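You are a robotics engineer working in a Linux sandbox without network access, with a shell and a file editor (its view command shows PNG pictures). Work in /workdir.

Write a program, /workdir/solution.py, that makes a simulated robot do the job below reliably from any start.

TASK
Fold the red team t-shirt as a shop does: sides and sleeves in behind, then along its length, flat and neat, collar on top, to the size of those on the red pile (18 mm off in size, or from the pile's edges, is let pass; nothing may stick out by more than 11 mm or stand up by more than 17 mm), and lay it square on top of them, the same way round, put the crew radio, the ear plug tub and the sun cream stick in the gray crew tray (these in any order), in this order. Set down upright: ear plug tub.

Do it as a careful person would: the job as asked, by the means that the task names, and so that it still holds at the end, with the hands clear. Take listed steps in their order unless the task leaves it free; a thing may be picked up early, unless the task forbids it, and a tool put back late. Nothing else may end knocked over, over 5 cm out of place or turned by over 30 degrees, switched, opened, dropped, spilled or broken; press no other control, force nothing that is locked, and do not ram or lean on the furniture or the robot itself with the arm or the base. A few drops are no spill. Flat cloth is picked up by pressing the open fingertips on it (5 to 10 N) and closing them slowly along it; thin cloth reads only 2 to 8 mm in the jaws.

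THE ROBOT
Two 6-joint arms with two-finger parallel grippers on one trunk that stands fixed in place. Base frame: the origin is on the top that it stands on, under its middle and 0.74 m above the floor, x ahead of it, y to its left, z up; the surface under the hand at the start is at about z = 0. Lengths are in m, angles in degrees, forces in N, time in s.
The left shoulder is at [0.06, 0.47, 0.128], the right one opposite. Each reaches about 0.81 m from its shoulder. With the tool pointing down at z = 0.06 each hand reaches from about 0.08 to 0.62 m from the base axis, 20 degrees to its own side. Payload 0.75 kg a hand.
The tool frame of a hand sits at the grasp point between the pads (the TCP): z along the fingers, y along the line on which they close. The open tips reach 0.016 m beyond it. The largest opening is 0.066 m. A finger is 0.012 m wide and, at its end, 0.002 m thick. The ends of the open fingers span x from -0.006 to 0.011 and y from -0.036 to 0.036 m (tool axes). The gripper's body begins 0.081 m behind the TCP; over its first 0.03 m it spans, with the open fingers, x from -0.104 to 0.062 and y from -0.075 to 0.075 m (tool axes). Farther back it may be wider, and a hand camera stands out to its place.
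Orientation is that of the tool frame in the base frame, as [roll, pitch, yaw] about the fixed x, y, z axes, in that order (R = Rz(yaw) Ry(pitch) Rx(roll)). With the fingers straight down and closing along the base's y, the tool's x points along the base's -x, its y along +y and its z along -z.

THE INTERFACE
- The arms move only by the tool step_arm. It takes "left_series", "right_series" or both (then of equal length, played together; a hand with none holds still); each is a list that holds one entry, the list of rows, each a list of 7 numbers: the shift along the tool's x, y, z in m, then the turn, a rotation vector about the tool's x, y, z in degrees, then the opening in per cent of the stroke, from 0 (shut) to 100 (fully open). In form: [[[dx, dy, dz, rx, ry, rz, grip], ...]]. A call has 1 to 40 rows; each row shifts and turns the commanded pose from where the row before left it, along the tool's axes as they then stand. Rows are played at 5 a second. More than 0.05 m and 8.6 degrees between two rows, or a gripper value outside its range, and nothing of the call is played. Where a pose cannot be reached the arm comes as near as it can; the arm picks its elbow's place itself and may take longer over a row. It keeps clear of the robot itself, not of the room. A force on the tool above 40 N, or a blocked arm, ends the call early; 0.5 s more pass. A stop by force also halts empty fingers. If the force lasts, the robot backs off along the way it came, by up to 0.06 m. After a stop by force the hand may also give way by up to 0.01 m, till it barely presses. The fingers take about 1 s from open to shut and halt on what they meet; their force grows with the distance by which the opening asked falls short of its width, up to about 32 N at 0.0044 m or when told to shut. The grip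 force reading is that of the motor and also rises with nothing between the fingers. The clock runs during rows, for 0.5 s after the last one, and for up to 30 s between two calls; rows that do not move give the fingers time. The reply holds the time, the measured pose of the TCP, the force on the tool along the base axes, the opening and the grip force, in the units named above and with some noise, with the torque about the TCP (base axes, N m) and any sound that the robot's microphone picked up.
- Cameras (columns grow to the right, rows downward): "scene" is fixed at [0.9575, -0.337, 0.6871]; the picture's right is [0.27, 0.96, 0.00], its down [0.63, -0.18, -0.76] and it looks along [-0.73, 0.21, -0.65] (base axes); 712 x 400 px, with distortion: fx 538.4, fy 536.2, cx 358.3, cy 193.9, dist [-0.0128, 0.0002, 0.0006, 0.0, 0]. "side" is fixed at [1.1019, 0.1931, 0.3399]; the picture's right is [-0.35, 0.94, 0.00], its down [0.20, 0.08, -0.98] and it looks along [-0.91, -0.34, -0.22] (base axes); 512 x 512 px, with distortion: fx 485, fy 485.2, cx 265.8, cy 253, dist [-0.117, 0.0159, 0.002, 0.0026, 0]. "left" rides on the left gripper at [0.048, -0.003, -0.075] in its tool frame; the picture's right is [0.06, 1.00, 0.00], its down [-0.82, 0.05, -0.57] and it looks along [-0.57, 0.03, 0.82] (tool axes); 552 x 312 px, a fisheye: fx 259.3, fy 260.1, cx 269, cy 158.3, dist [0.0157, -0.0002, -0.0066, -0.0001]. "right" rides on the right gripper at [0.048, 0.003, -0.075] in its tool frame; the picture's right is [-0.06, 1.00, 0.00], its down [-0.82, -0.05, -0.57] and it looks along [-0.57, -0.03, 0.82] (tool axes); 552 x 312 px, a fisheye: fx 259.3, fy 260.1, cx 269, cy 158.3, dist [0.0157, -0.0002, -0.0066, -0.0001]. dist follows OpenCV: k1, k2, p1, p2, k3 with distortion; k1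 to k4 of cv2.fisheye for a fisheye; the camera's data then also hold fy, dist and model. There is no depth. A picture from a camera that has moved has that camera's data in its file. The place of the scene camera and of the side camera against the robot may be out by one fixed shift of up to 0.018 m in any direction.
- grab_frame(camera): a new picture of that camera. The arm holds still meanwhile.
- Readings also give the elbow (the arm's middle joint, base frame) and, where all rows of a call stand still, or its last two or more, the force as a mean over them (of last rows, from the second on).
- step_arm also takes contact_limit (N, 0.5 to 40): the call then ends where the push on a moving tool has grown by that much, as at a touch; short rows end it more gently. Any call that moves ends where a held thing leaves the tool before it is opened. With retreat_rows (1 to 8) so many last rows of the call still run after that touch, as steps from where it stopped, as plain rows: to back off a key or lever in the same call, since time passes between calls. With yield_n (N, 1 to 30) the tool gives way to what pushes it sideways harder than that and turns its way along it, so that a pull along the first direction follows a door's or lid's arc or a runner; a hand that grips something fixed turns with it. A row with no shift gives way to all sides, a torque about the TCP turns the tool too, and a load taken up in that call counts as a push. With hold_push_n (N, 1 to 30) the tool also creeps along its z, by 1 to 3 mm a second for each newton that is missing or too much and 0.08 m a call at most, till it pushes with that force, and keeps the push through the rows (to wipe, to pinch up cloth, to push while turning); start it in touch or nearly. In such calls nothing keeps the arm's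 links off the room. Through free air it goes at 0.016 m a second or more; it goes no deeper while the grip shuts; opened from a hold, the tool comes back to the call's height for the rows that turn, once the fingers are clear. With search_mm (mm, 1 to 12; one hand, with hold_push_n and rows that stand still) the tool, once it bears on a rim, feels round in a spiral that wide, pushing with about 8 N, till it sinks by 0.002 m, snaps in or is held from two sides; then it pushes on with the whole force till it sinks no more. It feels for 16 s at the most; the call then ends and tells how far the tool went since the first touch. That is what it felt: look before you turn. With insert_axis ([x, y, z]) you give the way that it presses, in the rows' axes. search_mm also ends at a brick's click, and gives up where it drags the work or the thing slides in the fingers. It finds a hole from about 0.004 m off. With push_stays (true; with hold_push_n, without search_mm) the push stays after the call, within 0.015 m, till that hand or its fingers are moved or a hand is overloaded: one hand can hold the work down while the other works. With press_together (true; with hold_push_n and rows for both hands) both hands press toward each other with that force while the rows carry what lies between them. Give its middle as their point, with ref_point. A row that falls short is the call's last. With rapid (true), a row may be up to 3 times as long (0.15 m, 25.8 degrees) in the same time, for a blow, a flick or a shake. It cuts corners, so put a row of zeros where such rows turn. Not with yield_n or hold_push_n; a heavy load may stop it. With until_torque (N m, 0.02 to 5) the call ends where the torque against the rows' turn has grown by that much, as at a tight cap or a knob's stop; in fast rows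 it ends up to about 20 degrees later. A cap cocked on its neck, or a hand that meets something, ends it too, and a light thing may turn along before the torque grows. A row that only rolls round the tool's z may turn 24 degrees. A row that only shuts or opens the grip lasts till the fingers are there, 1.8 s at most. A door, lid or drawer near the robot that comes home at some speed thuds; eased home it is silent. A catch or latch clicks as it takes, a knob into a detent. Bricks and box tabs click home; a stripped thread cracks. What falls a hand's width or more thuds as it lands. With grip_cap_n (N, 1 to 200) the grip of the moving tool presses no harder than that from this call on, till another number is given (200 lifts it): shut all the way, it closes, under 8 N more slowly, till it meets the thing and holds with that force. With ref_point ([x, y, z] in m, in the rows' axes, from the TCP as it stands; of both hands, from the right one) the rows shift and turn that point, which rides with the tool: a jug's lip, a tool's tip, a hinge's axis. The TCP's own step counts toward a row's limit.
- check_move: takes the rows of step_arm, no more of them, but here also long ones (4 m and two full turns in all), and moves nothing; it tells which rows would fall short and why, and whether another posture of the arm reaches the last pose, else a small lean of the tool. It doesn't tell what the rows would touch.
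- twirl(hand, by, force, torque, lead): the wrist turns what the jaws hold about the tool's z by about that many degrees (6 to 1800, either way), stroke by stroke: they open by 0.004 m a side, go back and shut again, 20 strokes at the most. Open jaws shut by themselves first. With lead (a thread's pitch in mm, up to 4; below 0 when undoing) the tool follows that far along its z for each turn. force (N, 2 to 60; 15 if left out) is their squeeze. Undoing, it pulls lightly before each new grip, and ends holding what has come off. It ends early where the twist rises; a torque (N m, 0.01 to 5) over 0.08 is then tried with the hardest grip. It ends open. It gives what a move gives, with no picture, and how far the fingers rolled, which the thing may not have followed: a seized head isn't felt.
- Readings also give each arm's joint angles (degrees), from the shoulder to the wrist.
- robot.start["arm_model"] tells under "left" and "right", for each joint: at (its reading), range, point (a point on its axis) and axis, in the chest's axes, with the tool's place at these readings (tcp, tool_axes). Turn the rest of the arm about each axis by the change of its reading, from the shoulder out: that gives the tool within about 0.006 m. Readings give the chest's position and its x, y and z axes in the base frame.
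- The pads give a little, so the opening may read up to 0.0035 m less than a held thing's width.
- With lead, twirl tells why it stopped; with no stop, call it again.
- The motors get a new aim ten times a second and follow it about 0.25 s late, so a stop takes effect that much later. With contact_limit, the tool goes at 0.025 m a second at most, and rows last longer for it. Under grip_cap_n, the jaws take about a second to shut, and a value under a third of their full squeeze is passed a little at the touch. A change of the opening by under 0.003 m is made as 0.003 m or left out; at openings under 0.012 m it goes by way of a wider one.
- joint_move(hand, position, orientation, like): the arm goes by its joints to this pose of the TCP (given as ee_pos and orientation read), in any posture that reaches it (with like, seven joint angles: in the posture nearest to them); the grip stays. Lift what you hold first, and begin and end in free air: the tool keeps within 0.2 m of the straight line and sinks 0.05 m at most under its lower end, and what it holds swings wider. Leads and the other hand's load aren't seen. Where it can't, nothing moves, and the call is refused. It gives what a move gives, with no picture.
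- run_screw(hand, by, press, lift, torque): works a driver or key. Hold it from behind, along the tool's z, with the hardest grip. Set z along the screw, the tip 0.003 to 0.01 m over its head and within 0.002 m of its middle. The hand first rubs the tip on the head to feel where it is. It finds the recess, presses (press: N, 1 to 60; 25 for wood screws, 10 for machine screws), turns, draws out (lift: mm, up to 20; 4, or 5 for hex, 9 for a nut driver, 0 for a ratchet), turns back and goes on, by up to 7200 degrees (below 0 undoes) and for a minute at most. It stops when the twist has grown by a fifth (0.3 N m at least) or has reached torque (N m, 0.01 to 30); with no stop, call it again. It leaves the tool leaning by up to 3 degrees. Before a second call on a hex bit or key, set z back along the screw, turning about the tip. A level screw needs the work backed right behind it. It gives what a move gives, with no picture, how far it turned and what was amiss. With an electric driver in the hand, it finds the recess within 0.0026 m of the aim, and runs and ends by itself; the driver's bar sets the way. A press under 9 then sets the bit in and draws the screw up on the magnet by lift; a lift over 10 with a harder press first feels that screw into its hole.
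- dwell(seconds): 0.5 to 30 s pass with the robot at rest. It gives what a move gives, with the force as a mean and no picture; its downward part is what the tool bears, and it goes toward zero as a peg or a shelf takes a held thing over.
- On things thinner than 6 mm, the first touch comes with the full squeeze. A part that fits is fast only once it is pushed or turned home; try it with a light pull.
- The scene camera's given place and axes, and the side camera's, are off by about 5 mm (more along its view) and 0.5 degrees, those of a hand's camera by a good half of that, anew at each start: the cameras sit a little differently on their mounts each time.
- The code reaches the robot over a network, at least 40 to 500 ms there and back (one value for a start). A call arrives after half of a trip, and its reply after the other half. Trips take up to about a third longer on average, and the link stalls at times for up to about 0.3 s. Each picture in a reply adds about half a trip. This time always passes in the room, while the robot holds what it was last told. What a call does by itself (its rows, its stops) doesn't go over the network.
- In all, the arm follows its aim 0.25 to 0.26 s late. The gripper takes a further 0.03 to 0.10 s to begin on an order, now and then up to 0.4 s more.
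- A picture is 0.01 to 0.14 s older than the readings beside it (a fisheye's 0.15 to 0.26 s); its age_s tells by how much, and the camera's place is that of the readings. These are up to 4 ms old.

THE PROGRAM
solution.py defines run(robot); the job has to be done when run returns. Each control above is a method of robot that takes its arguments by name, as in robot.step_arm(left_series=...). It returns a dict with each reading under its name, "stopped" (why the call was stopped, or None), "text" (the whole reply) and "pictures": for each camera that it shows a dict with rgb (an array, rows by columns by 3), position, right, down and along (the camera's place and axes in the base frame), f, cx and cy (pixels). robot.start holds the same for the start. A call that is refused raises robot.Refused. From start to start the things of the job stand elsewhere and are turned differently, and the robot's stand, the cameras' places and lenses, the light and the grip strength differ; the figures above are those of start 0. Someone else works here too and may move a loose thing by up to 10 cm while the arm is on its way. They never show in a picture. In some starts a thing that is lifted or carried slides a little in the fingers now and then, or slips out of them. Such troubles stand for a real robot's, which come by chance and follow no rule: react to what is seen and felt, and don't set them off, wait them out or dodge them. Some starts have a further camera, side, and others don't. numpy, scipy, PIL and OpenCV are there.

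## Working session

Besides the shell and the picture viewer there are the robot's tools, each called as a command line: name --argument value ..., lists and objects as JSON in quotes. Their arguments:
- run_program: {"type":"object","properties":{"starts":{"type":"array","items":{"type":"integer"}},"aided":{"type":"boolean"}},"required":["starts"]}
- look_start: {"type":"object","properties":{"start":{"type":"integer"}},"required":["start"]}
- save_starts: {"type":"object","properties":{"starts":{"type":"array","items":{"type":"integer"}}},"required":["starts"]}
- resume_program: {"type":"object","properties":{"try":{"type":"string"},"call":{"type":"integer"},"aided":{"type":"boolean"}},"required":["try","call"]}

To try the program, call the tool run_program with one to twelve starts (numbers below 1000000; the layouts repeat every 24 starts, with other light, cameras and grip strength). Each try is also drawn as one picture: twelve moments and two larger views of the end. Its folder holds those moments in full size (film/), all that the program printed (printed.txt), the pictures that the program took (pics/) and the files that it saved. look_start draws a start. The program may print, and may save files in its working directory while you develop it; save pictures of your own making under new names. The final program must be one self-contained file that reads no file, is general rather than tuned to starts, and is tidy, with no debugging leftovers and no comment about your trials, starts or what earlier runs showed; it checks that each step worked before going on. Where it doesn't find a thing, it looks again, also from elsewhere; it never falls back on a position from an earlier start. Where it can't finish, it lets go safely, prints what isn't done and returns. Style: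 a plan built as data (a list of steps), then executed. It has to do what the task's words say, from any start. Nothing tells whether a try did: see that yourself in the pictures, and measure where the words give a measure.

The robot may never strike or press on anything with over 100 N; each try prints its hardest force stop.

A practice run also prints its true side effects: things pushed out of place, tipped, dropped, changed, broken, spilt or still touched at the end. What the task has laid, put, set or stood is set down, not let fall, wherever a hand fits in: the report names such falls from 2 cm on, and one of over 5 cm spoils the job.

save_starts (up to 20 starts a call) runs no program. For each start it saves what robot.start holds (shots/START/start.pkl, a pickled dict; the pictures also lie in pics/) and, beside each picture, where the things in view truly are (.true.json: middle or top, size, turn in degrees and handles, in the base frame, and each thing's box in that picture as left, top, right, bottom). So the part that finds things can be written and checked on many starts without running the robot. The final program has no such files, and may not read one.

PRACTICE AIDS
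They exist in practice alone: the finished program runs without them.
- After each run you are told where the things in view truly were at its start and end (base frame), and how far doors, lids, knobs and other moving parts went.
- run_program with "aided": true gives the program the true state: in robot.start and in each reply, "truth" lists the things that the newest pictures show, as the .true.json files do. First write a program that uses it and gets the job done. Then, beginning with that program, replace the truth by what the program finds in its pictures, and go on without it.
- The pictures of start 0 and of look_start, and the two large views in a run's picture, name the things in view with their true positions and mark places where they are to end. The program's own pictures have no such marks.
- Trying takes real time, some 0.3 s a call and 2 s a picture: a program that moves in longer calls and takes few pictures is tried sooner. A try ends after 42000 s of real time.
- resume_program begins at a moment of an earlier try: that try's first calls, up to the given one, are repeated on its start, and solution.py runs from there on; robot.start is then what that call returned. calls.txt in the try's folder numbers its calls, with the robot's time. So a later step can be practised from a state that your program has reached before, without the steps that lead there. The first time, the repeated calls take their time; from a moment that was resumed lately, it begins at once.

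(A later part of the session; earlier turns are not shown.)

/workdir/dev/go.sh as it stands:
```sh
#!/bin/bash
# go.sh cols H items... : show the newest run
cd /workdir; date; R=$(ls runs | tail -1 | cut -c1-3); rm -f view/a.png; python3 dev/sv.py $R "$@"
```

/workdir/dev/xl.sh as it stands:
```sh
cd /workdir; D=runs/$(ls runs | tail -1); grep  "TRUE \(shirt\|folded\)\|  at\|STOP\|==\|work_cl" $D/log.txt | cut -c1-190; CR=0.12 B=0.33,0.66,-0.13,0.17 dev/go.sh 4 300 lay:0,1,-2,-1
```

```bash
bash /workdir/dev/xl.sh
```

```text
== lay t=219 real=1 call=122
   work_cloth #128 t=229.8 l [320, 109, 16] e[-1, 0, 1] F[1, -1, -5] w6.2 | r [321, -62, 17] e[-2, 1, 2] F[0, 1, -5] w6.7
   work_cloth #129 t=233.4 l [557, 115, 131] e[-3, 1, -1] F[-11, 4, -2] w6.2 | r [558, -60, 134] e[-4, 2, 2] F[-2, -1, 1] w6.7
  at (67, 132)
   TRUE shirt corners [[560, 138, 122], [394, 136, 42], [395, -92, 42], [560, -88, 106]] own [[394, -39, 51], [395, 71, 51], [454, 18, 48], [482, 45, 46]] neck [393, 23, 50] top 0.151
   TRUE folded team t-shirt [491, 25, 31] 92.0 0
   TRUE folded team t-shirt [489, 28, 10] 91.0 0
   work_cloth #132 t=235.7 l [594, 115, 63] e[0, 1, 3] F[-13, 5, 0] w6.2 | r [594, -57, 63] e[-2, 4, 3] F[-12, -6, 1] w6.7
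  at (101, 60)
   TRUE shirt corners [[596, 139, 54], [395, 137, 43], [396, -92, 43], [595, -84, 46]] own [[395, -39, 51], [396, 72, 51], [454, 19, 49], [482, 45, 47]] neck [394, 24, 50] top 0.082
   TRUE folded team t-shirt [491, 25, 31] 92.0 0
   TRUE folded team t-shirt [489, 28, 10] 91.0 0
   TRUE shirt corners [[617, 135, 47], [395, 137, 43], [396, -92, 43], [617, -83, 62]] own [[395, -39, 51], [396, 71, 51], [454, 18, 49], [482, 45, 47]] neck [394, 24, 50] top 0.068
== end t=243 real=337 call=138
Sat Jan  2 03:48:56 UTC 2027
```

View /workdir/view/a.png

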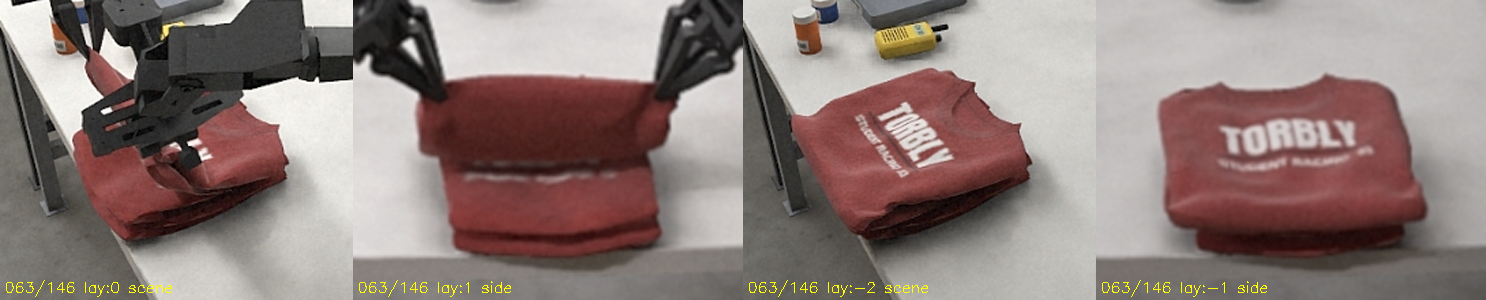

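```bash
cd /workdir && ls src dev && wc -l src/*.py
```

```text
dev:
a1.py
a10.py
a11.py
a12.py
a13.py
a14.py
a15.py
a2.py
a3.pkl
a3.py
a4.py
a5.py
a6.py
a7.py
a8.py
a9.py
b.sh
cam.py
dbg.py
dry.py
dv.py
e1.py
e10.py
e11.py
e12.py
e13.py
e14.py
e15.py
e16.py
e17.py
e18.py
e19.py
e2.py
e20.py
e21.py
e22.py
e23.py
e24.py
e25.py
e26.py
e27.py
e28.py
e29.py
e3.py
e30.py
e31.py
e32.py
e4.py
e40.py
e41.py
e5.py
e6.py
e7.py
e8.py
e9.py
ed.py
ev.py
feas.py
fold_common.py
fv.py
go.sh
kin.py
lg.sh
lib0.py
mont.py
off.py
pileo.py
pv.py
runner.py
sv.py
top.py
truth.py
two.py
x_lay.py
xl.sh

src:
00_head.py
10_geometry.py
20_arm.py
30_vision.py
40_calibrate.py
50_fold.py
60_pile.py
70_tray.py
80_plan.py
90_run.py
   23 src/00_head.py
   81 src/10_geometry.py
  205 src/20_arm.py
  206 src/30_vision.py
  162 src/40_calibrate.py
  149 src/50_fold.py
  209 src/60_pile.py
  218 src/70_tray.py
   32 src/80_plan.py
   33 src/90_run.py
 1318 total
```

```bash
cd /workdir && cat dev/x_lay.py dev/xl.sh dev/b.sh dev/runner.py
```

```text
def lay_stages(job):
    rig, pile = job.rig, job.pile
    shirt = job.shirt
    g = across(rig, shirt, shirt.frame, shirt.length - 0.014, CLOTH_Z + 0.004)
    pinch(job, g, 0.04)
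    VIEWS.clear()
    for part in STROKE_X:
        carry(rig, [across(rig, shirt, pile, along / 1e3, z / 1e3, 0.002) for along, z in part], speed=0.245, turn_speed=42)
        P('  at', part[-1]); snap(rig); truths(rig)
    leave_fold(rig, heading(pile.yaw))
PLAN[6] = PLAN[6]._replace(action=lay_stages)
cd /workdir; D=runs/$(ls runs | tail -1); grep  "TRUE \(shirt\|folded\)\|  at\|STOP\|==\|work_cl" $D/log.txt | cut -c1-190; CR=0.12 B=0.33,0.66,-0.13,0.17 dev/go.sh 4 300 lay:0,1,-2,-1
#!/bin/bash
# b.sh 'settings' [checkpoint.json] [extra.py]
cd /workdir
cat src/[0-9]*.py dev/runner.py > solution.py
if [ -n "$2" ]; then echo "CK = json.loads(r'''$(cat $2)''')" >> solution.py; python3 -c "import json;print('resume at call',json.load(open('$2'))['call'])"; fi
echo "$1" >> solution.py
if [ -n "$3" ]; then cat $3 >> solution.py; fi
python3 -m py_compile solution.py; date

# ======================= dev runner =======================
import pickle, json, time, sys
from numpy import array
np.set_printoptions(linewidth=200, suppress=True, precision=4)
T0 = time.time(); VIEWS = []; CK = None; ONLY = None; STOP = None; SNAP = True; VERBOSE = True; SIDES = ('length', 'lay')
LOG = open('log.txt', 'w')
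def P(*a):
    print(*a, file=LOG, flush=True)
    if str(a[0]).startswith(('Not done', '== end', '   STOP', '   REFUSED')): print(*a, flush=True)
def mm(x): return np.round(np.asarray(x, float) * 1e3).astype(int).tolist()
def fr(f): return f'({f.x*1e3:.0f},{f.y*1e3:.0f},{f.yaw:.1f})' if f else 'None'
def sh(s): return f'{fr(s.frame)} len {s.length*1e3:.0f} skew {s.skew*1e3:.0f} ' + ' '.join(f'{k}:{mm(v)}' for k, v in s.edges.items())
class Counted:
    def __init__(s, robot, n=0): s._r = robot; s.n = n; s.start = robot.start; s.Refused = robot.Refused; s.truth = robot.start.get('truth')
    def __getattr__(s, name):
        f = getattr(s._r, name)
        def g(*a, **k):
            s.n += 1
            try: r = f(*a, **k)
            except s._r.Refused as e: P('   REFUSED', name, e); raise
            if r.get('truth'): s.truth = r['truth']
            if r.get('stopped') or 'out of reach' in r['text']: P('   STOP', s.n, name, r.get('stopped'), '|', r['text'][:300].replace('\n', ' '))
            if r.get('sound') or r.get('heard'): P('   SOUND', s.n, r.get('sound') or r.get('heard'))
            return r
        return g
def say(rig, tag, hands=HANDS):
    L = rig.reply
    P(f"   {tag} #{rig.robot.n} t={L['time_s']:.1f} " + ' | '.join(f"{h[0]} {mm(rig.where(h).tip)} e{mm(rig.where(h).tip-rig.arms[h].pose.tip)} F{np.round(L[h+'_ft_force']).astype(int).tolist()} w{L[h+'_width']*1e3:.1f}" for h in hands))
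def _wrap():
    g = globals()
    pp0 = g['push_pile']
    def pp(job, face, push, longest):
        P(f'   PUSH way {face.way} len {min(longest, push.length)*1e3:.0f}/{push.length*1e3:.0f} bend {push.first:.1f} {push.last:.1f} slant {push.slant:.1f} from {fr(job.pile)}'); pp0(job, face, push, longest); P('      -> pile', fr(job.pile))
    g['push_pile'] = pp
    look0, play0, fs0, fp0, st0, mo0 = Rig.look, Rig.play, g['fit_shirt'], g['fit_place'], g['spot_thing'], g['match_outline']
    def look(rig, camera):
        v = look0(rig, camera); p, A = v.place(); c = dict(v.picture); c['position'] = p; c['right'], c['down'], c['along'] = A.T; c['name'] = camera; c['truth'] = rig.robot.truth; c['call'] = rig.robot.n
        VIEWS.append(c); return v
    def play(rig, rows, **o):
        r = play0(rig, rows, **o)
        if VERBOSE and min(p[-1].tip[2] for p in rows.values()) < 0.075 or any(rig.arms[h].pose.opening == 0 for h in rows): say(rig, sys._getframe(3).f_code.co_name[:10] if sys._getframe(2).f_code.co_name == 'move' else sys._getframe(1).f_code.co_name[:10], list(rows))
        return r
    def fs(views, guess):
        f = fs0(views, guess); P(f'   shirt guess {sh(guess)}\n   shirt fit   {sh(f.values)} misfit {f.misfit:.1f} seen {f.seen:.2f} [view {len(VIEWS)-1}]'); return f
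    def fp(views, colour, outline, guess):
        f = fp0(views, colour, outline, guess); P(f"   {'pile' if colour is RED else 'tray'} guess {fr(guess)} fit {fr(f.values)} misfit {f.misfit:.1f} seen {f.seen:.2f} [view {len(VIEWS)-1}]"); return f
    def st(view, thing):
        r = st0(view, thing); P(f"   spot {thing.name} {fr(r.frame) + ('' if r.shape is thing.shapes[0] else ' LYING') if r else None} [view {len(VIEWS)-1}]"); return r
    def mo(*a, **k):
        r = mo0(*a, **k); P(f'   match {fr(r[0])} {r[1]:.2f}'); return r
    Rig.look, Rig.play, g['fit_shirt'], g['fit_place'], g['spot_thing'], g['match_outline'] = look, play, fs, fp, st, mo
def snap(rig, cams=('scene', 'side')):
    for c in cams:
        if c in rig.robot.start['pictures'] or c == 'scene':
            try: rig.look(c)
            except rig.robot.Refused: pass
def save(job, name, done):
    rig = job.rig
    with np.printoptions(precision=17, suppress=False):
        d = dict(call=rig.robot.n, done=sorted(x for x in done if x), scene=rig.scene_errors.tolist(), job={k: repr(getattr(job, k)) for k in ('shirt', 'pile', 'pile_home')})
    for h, a in rig.arms.items():
        d[h] = dict(errors=a.errors.tolist(), aim=[x.tolist() for x in a.aim], pose=[a.pose.tip.tolist(), a.pose.axes.tolist(), float(a.pose.opening)], trend=a.trend.tolist())
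    json.dump(d, open(f'ck_{name}.json', 'w'))
def load(job, d):
    rig = job.rig; rig.scene_errors = np.array(d['scene'])
    for h, a in rig.arms.items():
        e = d[h]; a.errors = np.array(e['errors']); a.aim = tuple(np.array(x) for x in e['aim']); a.pose = Pose(np.array(e['pose'][0]), np.array(e['pose'][1]), e['pose'][2]); a.trend = np.array(e['trend']); a.aim_guessed = False
    for k, v in d['job'].items(): setattr(job, k, eval(v))
def truths(rig):
    for t in rig.robot.truth or []:
        if t['name'] == 'red team t-shirt': P('   TRUE shirt corners', [mm(p) for p in t['corners']], 'own', [mm(p) for p in t['own_corners']], 'neck', mm(t['neck']), 'top', t['top_z'])
        elif any(k in t['name'] for k in ('folded', 'pile', 'tray', 'radio', 'tub', 'stick')) and 'centre' in t: P('   TRUE', t['name'], mm(t['centre']), t.get('yaw'), t.get('tilt', ''))
def run(robot):
    _wrap()
    job, done = Job(Rig(Counted(robot, CK['call'] if CK else 0))), {None}
    if CK: load(job, CK); done |= set(CK['done'])
    for step in PLAN:
        if step.name in done or (ONLY and step.name not in ONLY): continue
        if step.needs not in done and not ONLY: P('Not done:', step.what); continue
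        P(f"== {step.name} t={job.rig.reply['time_s']:.0f} real={time.time()-T0:.0f} call={job.rig.robot.n}"); VIEWS.clear(); ok = True
        try:
            perform(job, step); done.add(step.name)
        except (Failed, robot.Refused) as trouble:
            P(f'Not done: {step.what} ({trouble})'); ok = False; snap(job.rig); let_go(job.rig)
        finally:
            if step.name in SIDES and job.shirt: sides(job)
            if SNAP and step.name not in ('shirt', 'pile', 'stick', 'tub', 'radio'): snap(job.rig); truths(job.rig)
            pickle.dump(VIEWS, open(step.name + '.pkl', 'wb')); save(job, step.name, done)
        if step.name == 'shirt' and ok: P('   open shirt', sh(job.shirt))
        if step.name == STOP or (not ok and STOP): break
    P(f"== end t={job.rig.reply['time_s']:.0f} real={time.time()-T0:.0f} call={job.rig.robot.n}")
def sides(job, near=True):
    """low views of the shirt from both sides and from the collar end"""
    rig, s = job.rig, job.shirt; f = s.frame; z = s.level + 0.035
    mid = min(s.length, 0.3) / 2
    try:
        look_from(rig, {h: Pose(f.at(mid, a.side * 0.22, z + 0.12), tool_axes(f.yaw - 90 * a.side, 0), STROKE) for h, a in rig.arms.items()})
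        look_from(rig, {h: Pose(f.at(mid, a.side * 0.19, z + 0.03), tool_axes(f.yaw - 90 * a.side, 25), STROKE) for h, a in rig.arms.items()})
        rig.move({h: [Pose(f.at(mid, a.side * 0.22, z + 0.14))] for h, a in rig.arms.items()}, speed=TRAVEL)
        rig.park()
        if s.level:
            look_from(rig, {'left': Pose(f.at(-0.10, 0, z + 0.1), tool_axes(f.yaw, 0), STROKE)})
            look_from(rig, {'left': Pose(f.at(-0.09, 0, z + 0.03), tool_axes(f.yaw, 22), STROKE)})
            rig.move({'left': [Pose(f.at(-0.09, 0, z + 0.15))]}, speed=TRAVEL); rig.park(['left'])
    except Failed as e: P('   sides failed', e)
```

```bash
cd /workdir && cat src/00_head.py src/10_geometry.py src/20_arm.py
```

```text
"""Fold the team t-shirt, lay it on the pile and put the crew's things in the tray."""
import re
from collections import namedtuple
from dataclasses import astuple, dataclass, field, replace
from itertools import takewhile

import cv2
import numpy as np
from scipy import ndimage, optimize
from scipy.spatial.transform import Rotation

HANDS = ("left", "right")
UP = np.array([0.0, 0.0, 1.0])


class Failed(Exception):
    """A step did not work."""


class Moved(Failed):
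    """A thing has been moved since it was last seen, so the step has to begin again."""


# ---------------------------------------------------------------- geometry

def turn(vector):
    """Rotation matrix of a rotation vector in degrees."""
    return cv2.Rodrigues(np.radians(np.asarray(vector, float)))[0]


def turn_of(matrix):
    """Rotation vector in degrees of a rotation matrix."""
    return Rotation.from_matrix(matrix).as_rotvec(degrees=True)


def heading(yaw):
    """Level unit vector that points yaw degrees to the left of straight ahead."""
    return np.array([np.cos(np.radians(yaw)), np.sin(np.radians(yaw)), 0.0])


def unit(vector):
    return vector / (np.linalg.norm(vector, axis=-1, keepdims=True) + 1e-12)


def tool_axes(yaw=0.0, lean=0.0, roll=0.0):
    """Fingers down and the camera facing yaw; the tips lean ahead of it and roll to its left."""
    return turn(UP * yaw) @ turn([roll, 0, 0]) @ turn([0, -lean, 0]) @ np.diag([-1.0, 1.0, -1.0])


@dataclass
class Frame:
    """A place and a direction on the table: u runs along yaw, v to its left."""
    x: float
    y: float
    yaw: float

    def at(self, u, v, z=0.0):
        return np.array([self.x, self.y, z]) + u * heading(self.yaw) + v * heading(self.yaw + 90)

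    def shifted(self, u, v=0.0):
        return Frame(*self.at(u, v)[:2], self.yaw)

    def to_table(self, points):
        return np.asarray(points) @ turn(UP * self.yaw)[:2, :2].T + [self.x, self.y]

    def to_own(self, points):
        return (np.asarray(points)[..., :2] - [self.x, self.y]) @ turn(UP * self.yaw)[:2, :2]


def off_by(frame, goal, along, aside, turned):
    """The squares of how far a frame is from a goal, each in units of what may pass."""
    return ((np.r_[goal.to_own(frame.at(0, 0)), frame.yaw - goal.yaw] / [along, aside, turned]) ** 2).sum()


def side_distances(points, polygon):
    """The distance from each point to each side of a polygon."""
    sides = np.roll(polygon, -1, 0) - polygon
    offsets = points[:, None] - polygon[None]
    along = np.clip((offsets * sides).sum(-1) / ((sides ** 2).sum(-1) + 1e-12), 0, 1)
    return np.linalg.norm(offsets - along[..., None] * sides, axis=-1)


def points_along(polygon, count=100):
    """Evenly spaced points round a polygon."""
    closed = np.vstack([polygon, polygon[:1]])
    way = np.r_[0, np.cumsum(np.linalg.norm(np.diff(closed, axis=0), axis=1))]
    return np.stack([np.interp(np.arange(count) * way[-1] / count, way, column) for column in closed.T], 1)


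def robust_fit(residuals_for, start, spread, scales):
    """Gauss-Newton fit with a Cauchy loss, held to start by a prior of the given spread.

    residuals_for(x) pairs up the data at x and returns the residual function for these pairs.
    """
    x, spread = np.array(start, float), np.asarray(spread, float)
    for scale in scales:
        residuals = residuals_for(x)
        r = residuals(x)
        jacobian = np.stack([(residuals(x + step) - r) * 1e3 for step in np.diag(spread * 1e-3)], 1)
        weighted = jacobian.T / (1 + (r / scale) ** 2) / max(scale, 1.0) ** 2
        x -= spread * np.linalg.solve(weighted @ jacobian + np.eye(len(x)), weighted @ r + (x - start) / spread)
    return x, residuals_for(x)(x)


# ---------------------------------------------------------------- arms

UPPER_ARM, ELBOW_OFFSET, FOREARM, HAND = 0.306, 11.31, 0.300, 0.200
TIP = 0.016                     # fingertips beyond the TCP
STROKE = 0.066
WRIST_REACH = 0.594             # from the shoulder, short of a stretched arm
BASE_CLEARANCE = 0.18           # of the gripper's body from the shoulder's axis
ROW_TIME, ROW_SHIFT, ROW_TURN, ROWS_PER_CALL = 0.2, 0.049, 8.4, 40
TRAVEL = 0.22                   # speed through free air

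# Where a hand is to be: the point between the fingertips, the tool's axes, the opening.
Pose = namedtuple("Pose", "tip axes opening", defaults=(None, None, None))
Stop = namedtuple("Stop", "reason rows_left")


class Arm:
    """One arm: its kinematics, the errors of its readings, and the sag and friction of its joints."""

    # Joint offsets (degrees), shift of the base, shift and turn of the camera on its mount.
    ERROR_SPREAD = np.array([0.7, 0.4, 0.5, 2, 2, 4, 0.005, 0.002, 0.002, 0.002, 0.002, 0.002, 0.3, 0.3, 0.3])

    def __init__(self, name):
        self.name = name
        self.side = 1 if name == "left" else -1
        self.shoulder = np.array([0.06, 0.47 * self.side, 0.128])
        self.rest_pose = Pose(np.array([0.24, 0.36 * self.side, 0.24]), tool_axes(), STROKE)
        self.errors = np.zeros(len(self.ERROR_SPREAD))
        self.aim = None             # the TCP pose that the robot was last told
        self.aim_guessed = True
        self.pose = None            # the true pose that this aim is meant to give
        self.trend = np.zeros(6)    # the way in which each joint last moved, -1 to 1

    def forward(self, q):
        """TCP and tool axes for joint angles in degrees."""
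        waist = turn(UP * q[0])
        forearm = waist @ turn([0, q[1] + q[2], 0])
        axes = forearm @ turn(UP * q[3]) @ turn([0, q[4], 0]) @ turn(UP * q[5])
        upper = waist @ turn([0, q[1] + ELBOW_OFFSET, 0])
        return self.shoulder + UPPER_ARM * upper[:, 2] + FOREARM * forearm[:, 2] + HAND * axes[:, 2], axes

    def inverse(self, tcp, axes):
        wrist = tcp - HAND * axes[:, 2] - self.shoulder
        bend = np.arccos(np.clip((wrist @ wrist - UPPER_ARM ** 2 - FOREARM ** 2) / (2 * UPPER_ARM * FOREARM), -1, 1))
        upper = (np.arctan2(np.hypot(*wrist[:2]), wrist[2])
                 - np.arctan2(FOREARM * np.sin(bend), UPPER_ARM + FOREARM * np.cos(bend)))
        waist, upper, bend = np.degrees([np.arctan2(wrist[1], wrist[0]), upper, bend])
        m = (turn(UP * waist) @ turn([0, upper + bend, 0])).T @ axes
        wrist_angles = np.arctan2(m[1, 2], m[0, 2]), np.arccos(np.clip(m[2, 2], -1, 1)), np.arctan2(m[2, 1], -m[2, 0])
        return np.array([waist, upper - ELBOW_OFFSET, bend + ELBOW_OFFSET, *np.degrees(wrist_angles)])

    def read(self, reply):
        """TCP and tool axes as the motors tell them."""
        return (np.array(reply[self.name + "_ee_pos"]),
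                Rotation.from_euler("xyz", reply[self.name + "_orientation"], degrees=True).as_matrix())

    def true_tcp(self, q, errors=None):
        errors = self.errors if errors is None else errors
        tcp, axes = self.forward(q + errors[:6])
        return tcp + errors[6:9], axes

    def true_pose(self, reply):
        tcp, axes = self.true_tcp(self.inverse(*self.read(reply)))
        return Pose(tcp + TIP * axes[:, 2], axes, reply[self.name + "_width"])

    def joints_for(self, pose):
        return self.inverse(pose.tip - TIP * pose.axes[:, 2] - self.errors[6:9], pose.axes) - self.errors[:6]

    def stretch(self, tip, axes):
        return np.linalg.norm(tip - (TIP + HAND) * axes[:, 2] - self.errors[6:9] - self.shoulder)

    def reaches(self, pose):
        """Whether a pose near the table is within the arm's stretch and clear of its base."""
        body = pose.tip - 0.1 * pose.axes[:, 2] - self.shoulder
        return self.stretch(pose.tip, pose.axes) < WRIST_REACH and np.hypot(*body[:2]) > BASE_CLEARANCE

    def within_reach(self, pose):
        """The pose, tilted about the fingertips just as far as it takes to reach it."""
        axes, outward = pose.axes, unit(pose.tip - self.shoulder)
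        for _ in range(360):
            if self.stretch(pose.tip, axes) <= WRIST_REACH:
                return pose._replace(axes=axes)
            axes = turn(0.25 * unit(np.cross(axes[:, 2], outward))) @ axes
        raise Failed(f"the {self.name} hand cannot reach {np.round(pose.tip, 2)}")

    def lean_to_reach(self, tip, yaw):
        """The least lean with which the fingertips get to tip, or else come nearest."""
        return min(range(46), key=lambda lean: max(self.stretch(tip, tool_axes(yaw, lean)), WRIST_REACH - 0.008))

    def aim_for(self, q):
        """The TCP pose to command so that the joints come to rest at q despite sag and friction."""
        upper, forearm = np.sin(np.radians([q[1] + ELBOW_OFFSET, q[1] + q[2]]))
        direction = self.forward(q)[1][:, 2]
        ahead, aside = direction @ heading(q[0]), direction @ heading(q[0] + 90)
        sag = np.array([0, 0.16 + 0.8 * upper + 0.63 * forearm + 0.18 * ahead, 0.28 * forearm + 0.2 * ahead,
                        -0.45 * aside * forearm, 0, 0])
        friction = np.array([0.07, 0.12 + 0.5 * abs(sag[1]), 0.28 + 0.3 * abs(sag[2]), 0.13, 0.18, 0.14])
        return self.forward(q - sag + friction * self.trend)

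    def row_to(self, pose):
        """The step_arm row that leads to pose; the arm's state is carried on to it."""
        q = self.joints_for(pose)
        self.trend = np.clip(self.trend + (q - self.joints_for(self.pose)) / 0.1, -1, 1)
        tcp, axes = self.aim_for(q)
        shift, rotation = self.aim[1].T @ (tcp - self.aim[0]), turn_of(self.aim[1].T @ axes)
        shift *= min(1.0, ROW_SHIFT / (np.linalg.norm(shift) + 1e-12))
        rotation *= min(1.0, ROW_TURN / (np.linalg.norm(rotation) + 1e-12))
        self.aim, self.pose = (self.aim[0] + self.aim[1] @ shift, self.aim[1] @ turn(rotation)), pose
        return [float(value) for value in (*shift, *rotation, np.clip(100 * pose.opening / STROKE, 0, 100))]


def between(a, b, share):
    return Pose(a.tip + share * (b.tip - a.tip), a.axes @ turn(share * turn_of(a.axes.T @ b.axes)), b.opening)


class Rig:
    """The robot, moved by true fingertip poses in the base frame."""

    def __init__(self, robot):
        self.robot = robot
        self.reply = robot.start
        self.arms = {name: Arm(name) for name in HANDS}
        self.scene_errors = np.zeros(6)
        for arm in self.arms.values():
            self.resume_from_reading(arm)

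    def resume_from_reading(self, arm):
        opening = arm.pose.opening if arm.pose else self.width(arm.name)
        arm.trend, arm.pose = np.zeros(6), arm.true_pose(self.reply)._replace(opening=opening)
        arm.aim, arm.aim_guessed = arm.aim_for(arm.inverse(*arm.read(self.reply))), True

    def where(self, hand):
        return self.arms[hand].true_pose(self.reply)

    def width(self, hand):
        return self.reply[hand + "_width"]

    def jump(self, hand, pose):
        """Go through free air by the joints, which also makes the commanded pose known exactly."""
        arm = self.arms[hand]
        joints = arm.joints_for(pose)
        tcp, axes = arm.forward(joints)
        angles = Rotation.from_matrix(axes).as_euler("xyz", degrees=True)
        try:
            self.reply = self.robot.joint_move(hand=hand, position=tcp.tolist(), orientation=angles.tolist(),
                                               like=np.insert(joints, 2, 0).tolist())
        except self.robot.Refused:
            return self.move({hand: [pose._replace(opening=None)]}, speed=TRAVEL)
        arm.aim, arm.aim_guessed, arm.trend = (tcp, axes), False, np.zeros(6)
        arm.pose = pose._replace(opening=arm.pose.opening)
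        if self.reply["stopped"]:
            self.resume_from_reading(arm)
            raise Failed(f"the {hand} arm was stopped: {self.reply['stopped']}")

    def route(self, ways, speed=0.15, turn_speed=35.0, rest=0, start=None):
        """One pose a row for each hand, straight from way point to way point, the hands in step.

        What a way point leaves out stays as it was.
        """
        rows = {hand: [start[hand][-1] if start else self.arms[hand].pose] for hand in ways}
        for points in zip(*ways.values()):
            legs = {hand: (rows[hand][-1], Pose(*(old if new is None else new
                                                  for old, new in zip(rows[hand][-1], point))))
                    for hand, point in zip(ways, points)}
            seconds = max(max(np.linalg.norm(b.tip - a.tip) / speed,
                              np.linalg.norm(turn_of(a.axes.T @ b.axes)) / turn_speed) for a, b in legs.values())
            count = max(1, int(np.ceil(seconds / ROW_TIME - 0.01)))
            for hand, (a, b) in legs.items():
                rows[hand] += [between(a, b, (i + 1) / count) for i in range(count)]
        return {hand: (start[hand] if start else []) + poses[1:] + poses[-1:] * rest for hand, poses in rows.items()}

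    def play(self, rows, **options):
        """Play one pose a row. Returns the Stop if the robot ends early."""
        rows = {hand: [self.arms[hand].within_reach(pose) for pose in poses] for hand, poses in rows.items()}
        for first in range(0, len(next(iter(rows.values()))), ROWS_PER_CALL):
            series = {hand + "_series": [[self.arms[hand].row_to(pose) for pose in poses[first:first + ROWS_PER_CALL]]]
                      for hand, poses in rows.items()}
            self.reply = self.robot.step_arm(**series, **options)
            reason = self.reply["stopped"] or ("out of reach" if "out of reach" in self.reply["text"] else None)
            if reason:
                for hand in rows:
                    self.resume_from_reading(self.arms[hand])
                row = re.search(r"row (\d+)", reason)
                played = first + max(1, int(row[1]) - 1 if row else 0)
                return Stop(reason, {hand: poses[played:] for hand, poses in rows.items()})
        return None

    def run(self, rows, **options):
        stop = self.play(rows, **options)
        if stop:
            raise Failed(f"the move ended early: {stop.reason}")

    def move(self, ways, **pace):
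        self.run(self.route(ways, **pace))

    def park(self, hands=HANDS):
        self.move({hand: [self.arms[hand].rest_pose] for hand in hands}, speed=TRAVEL)
        for hand in hands:
            if self.arms[hand].aim_guessed:
                self.jump(hand, self.arms[hand].rest_pose)

    def look(self, camera):
        picture = self.robot.grab_frame(camera=camera)["pictures"][camera]
        return View(self, camera, picture)
```

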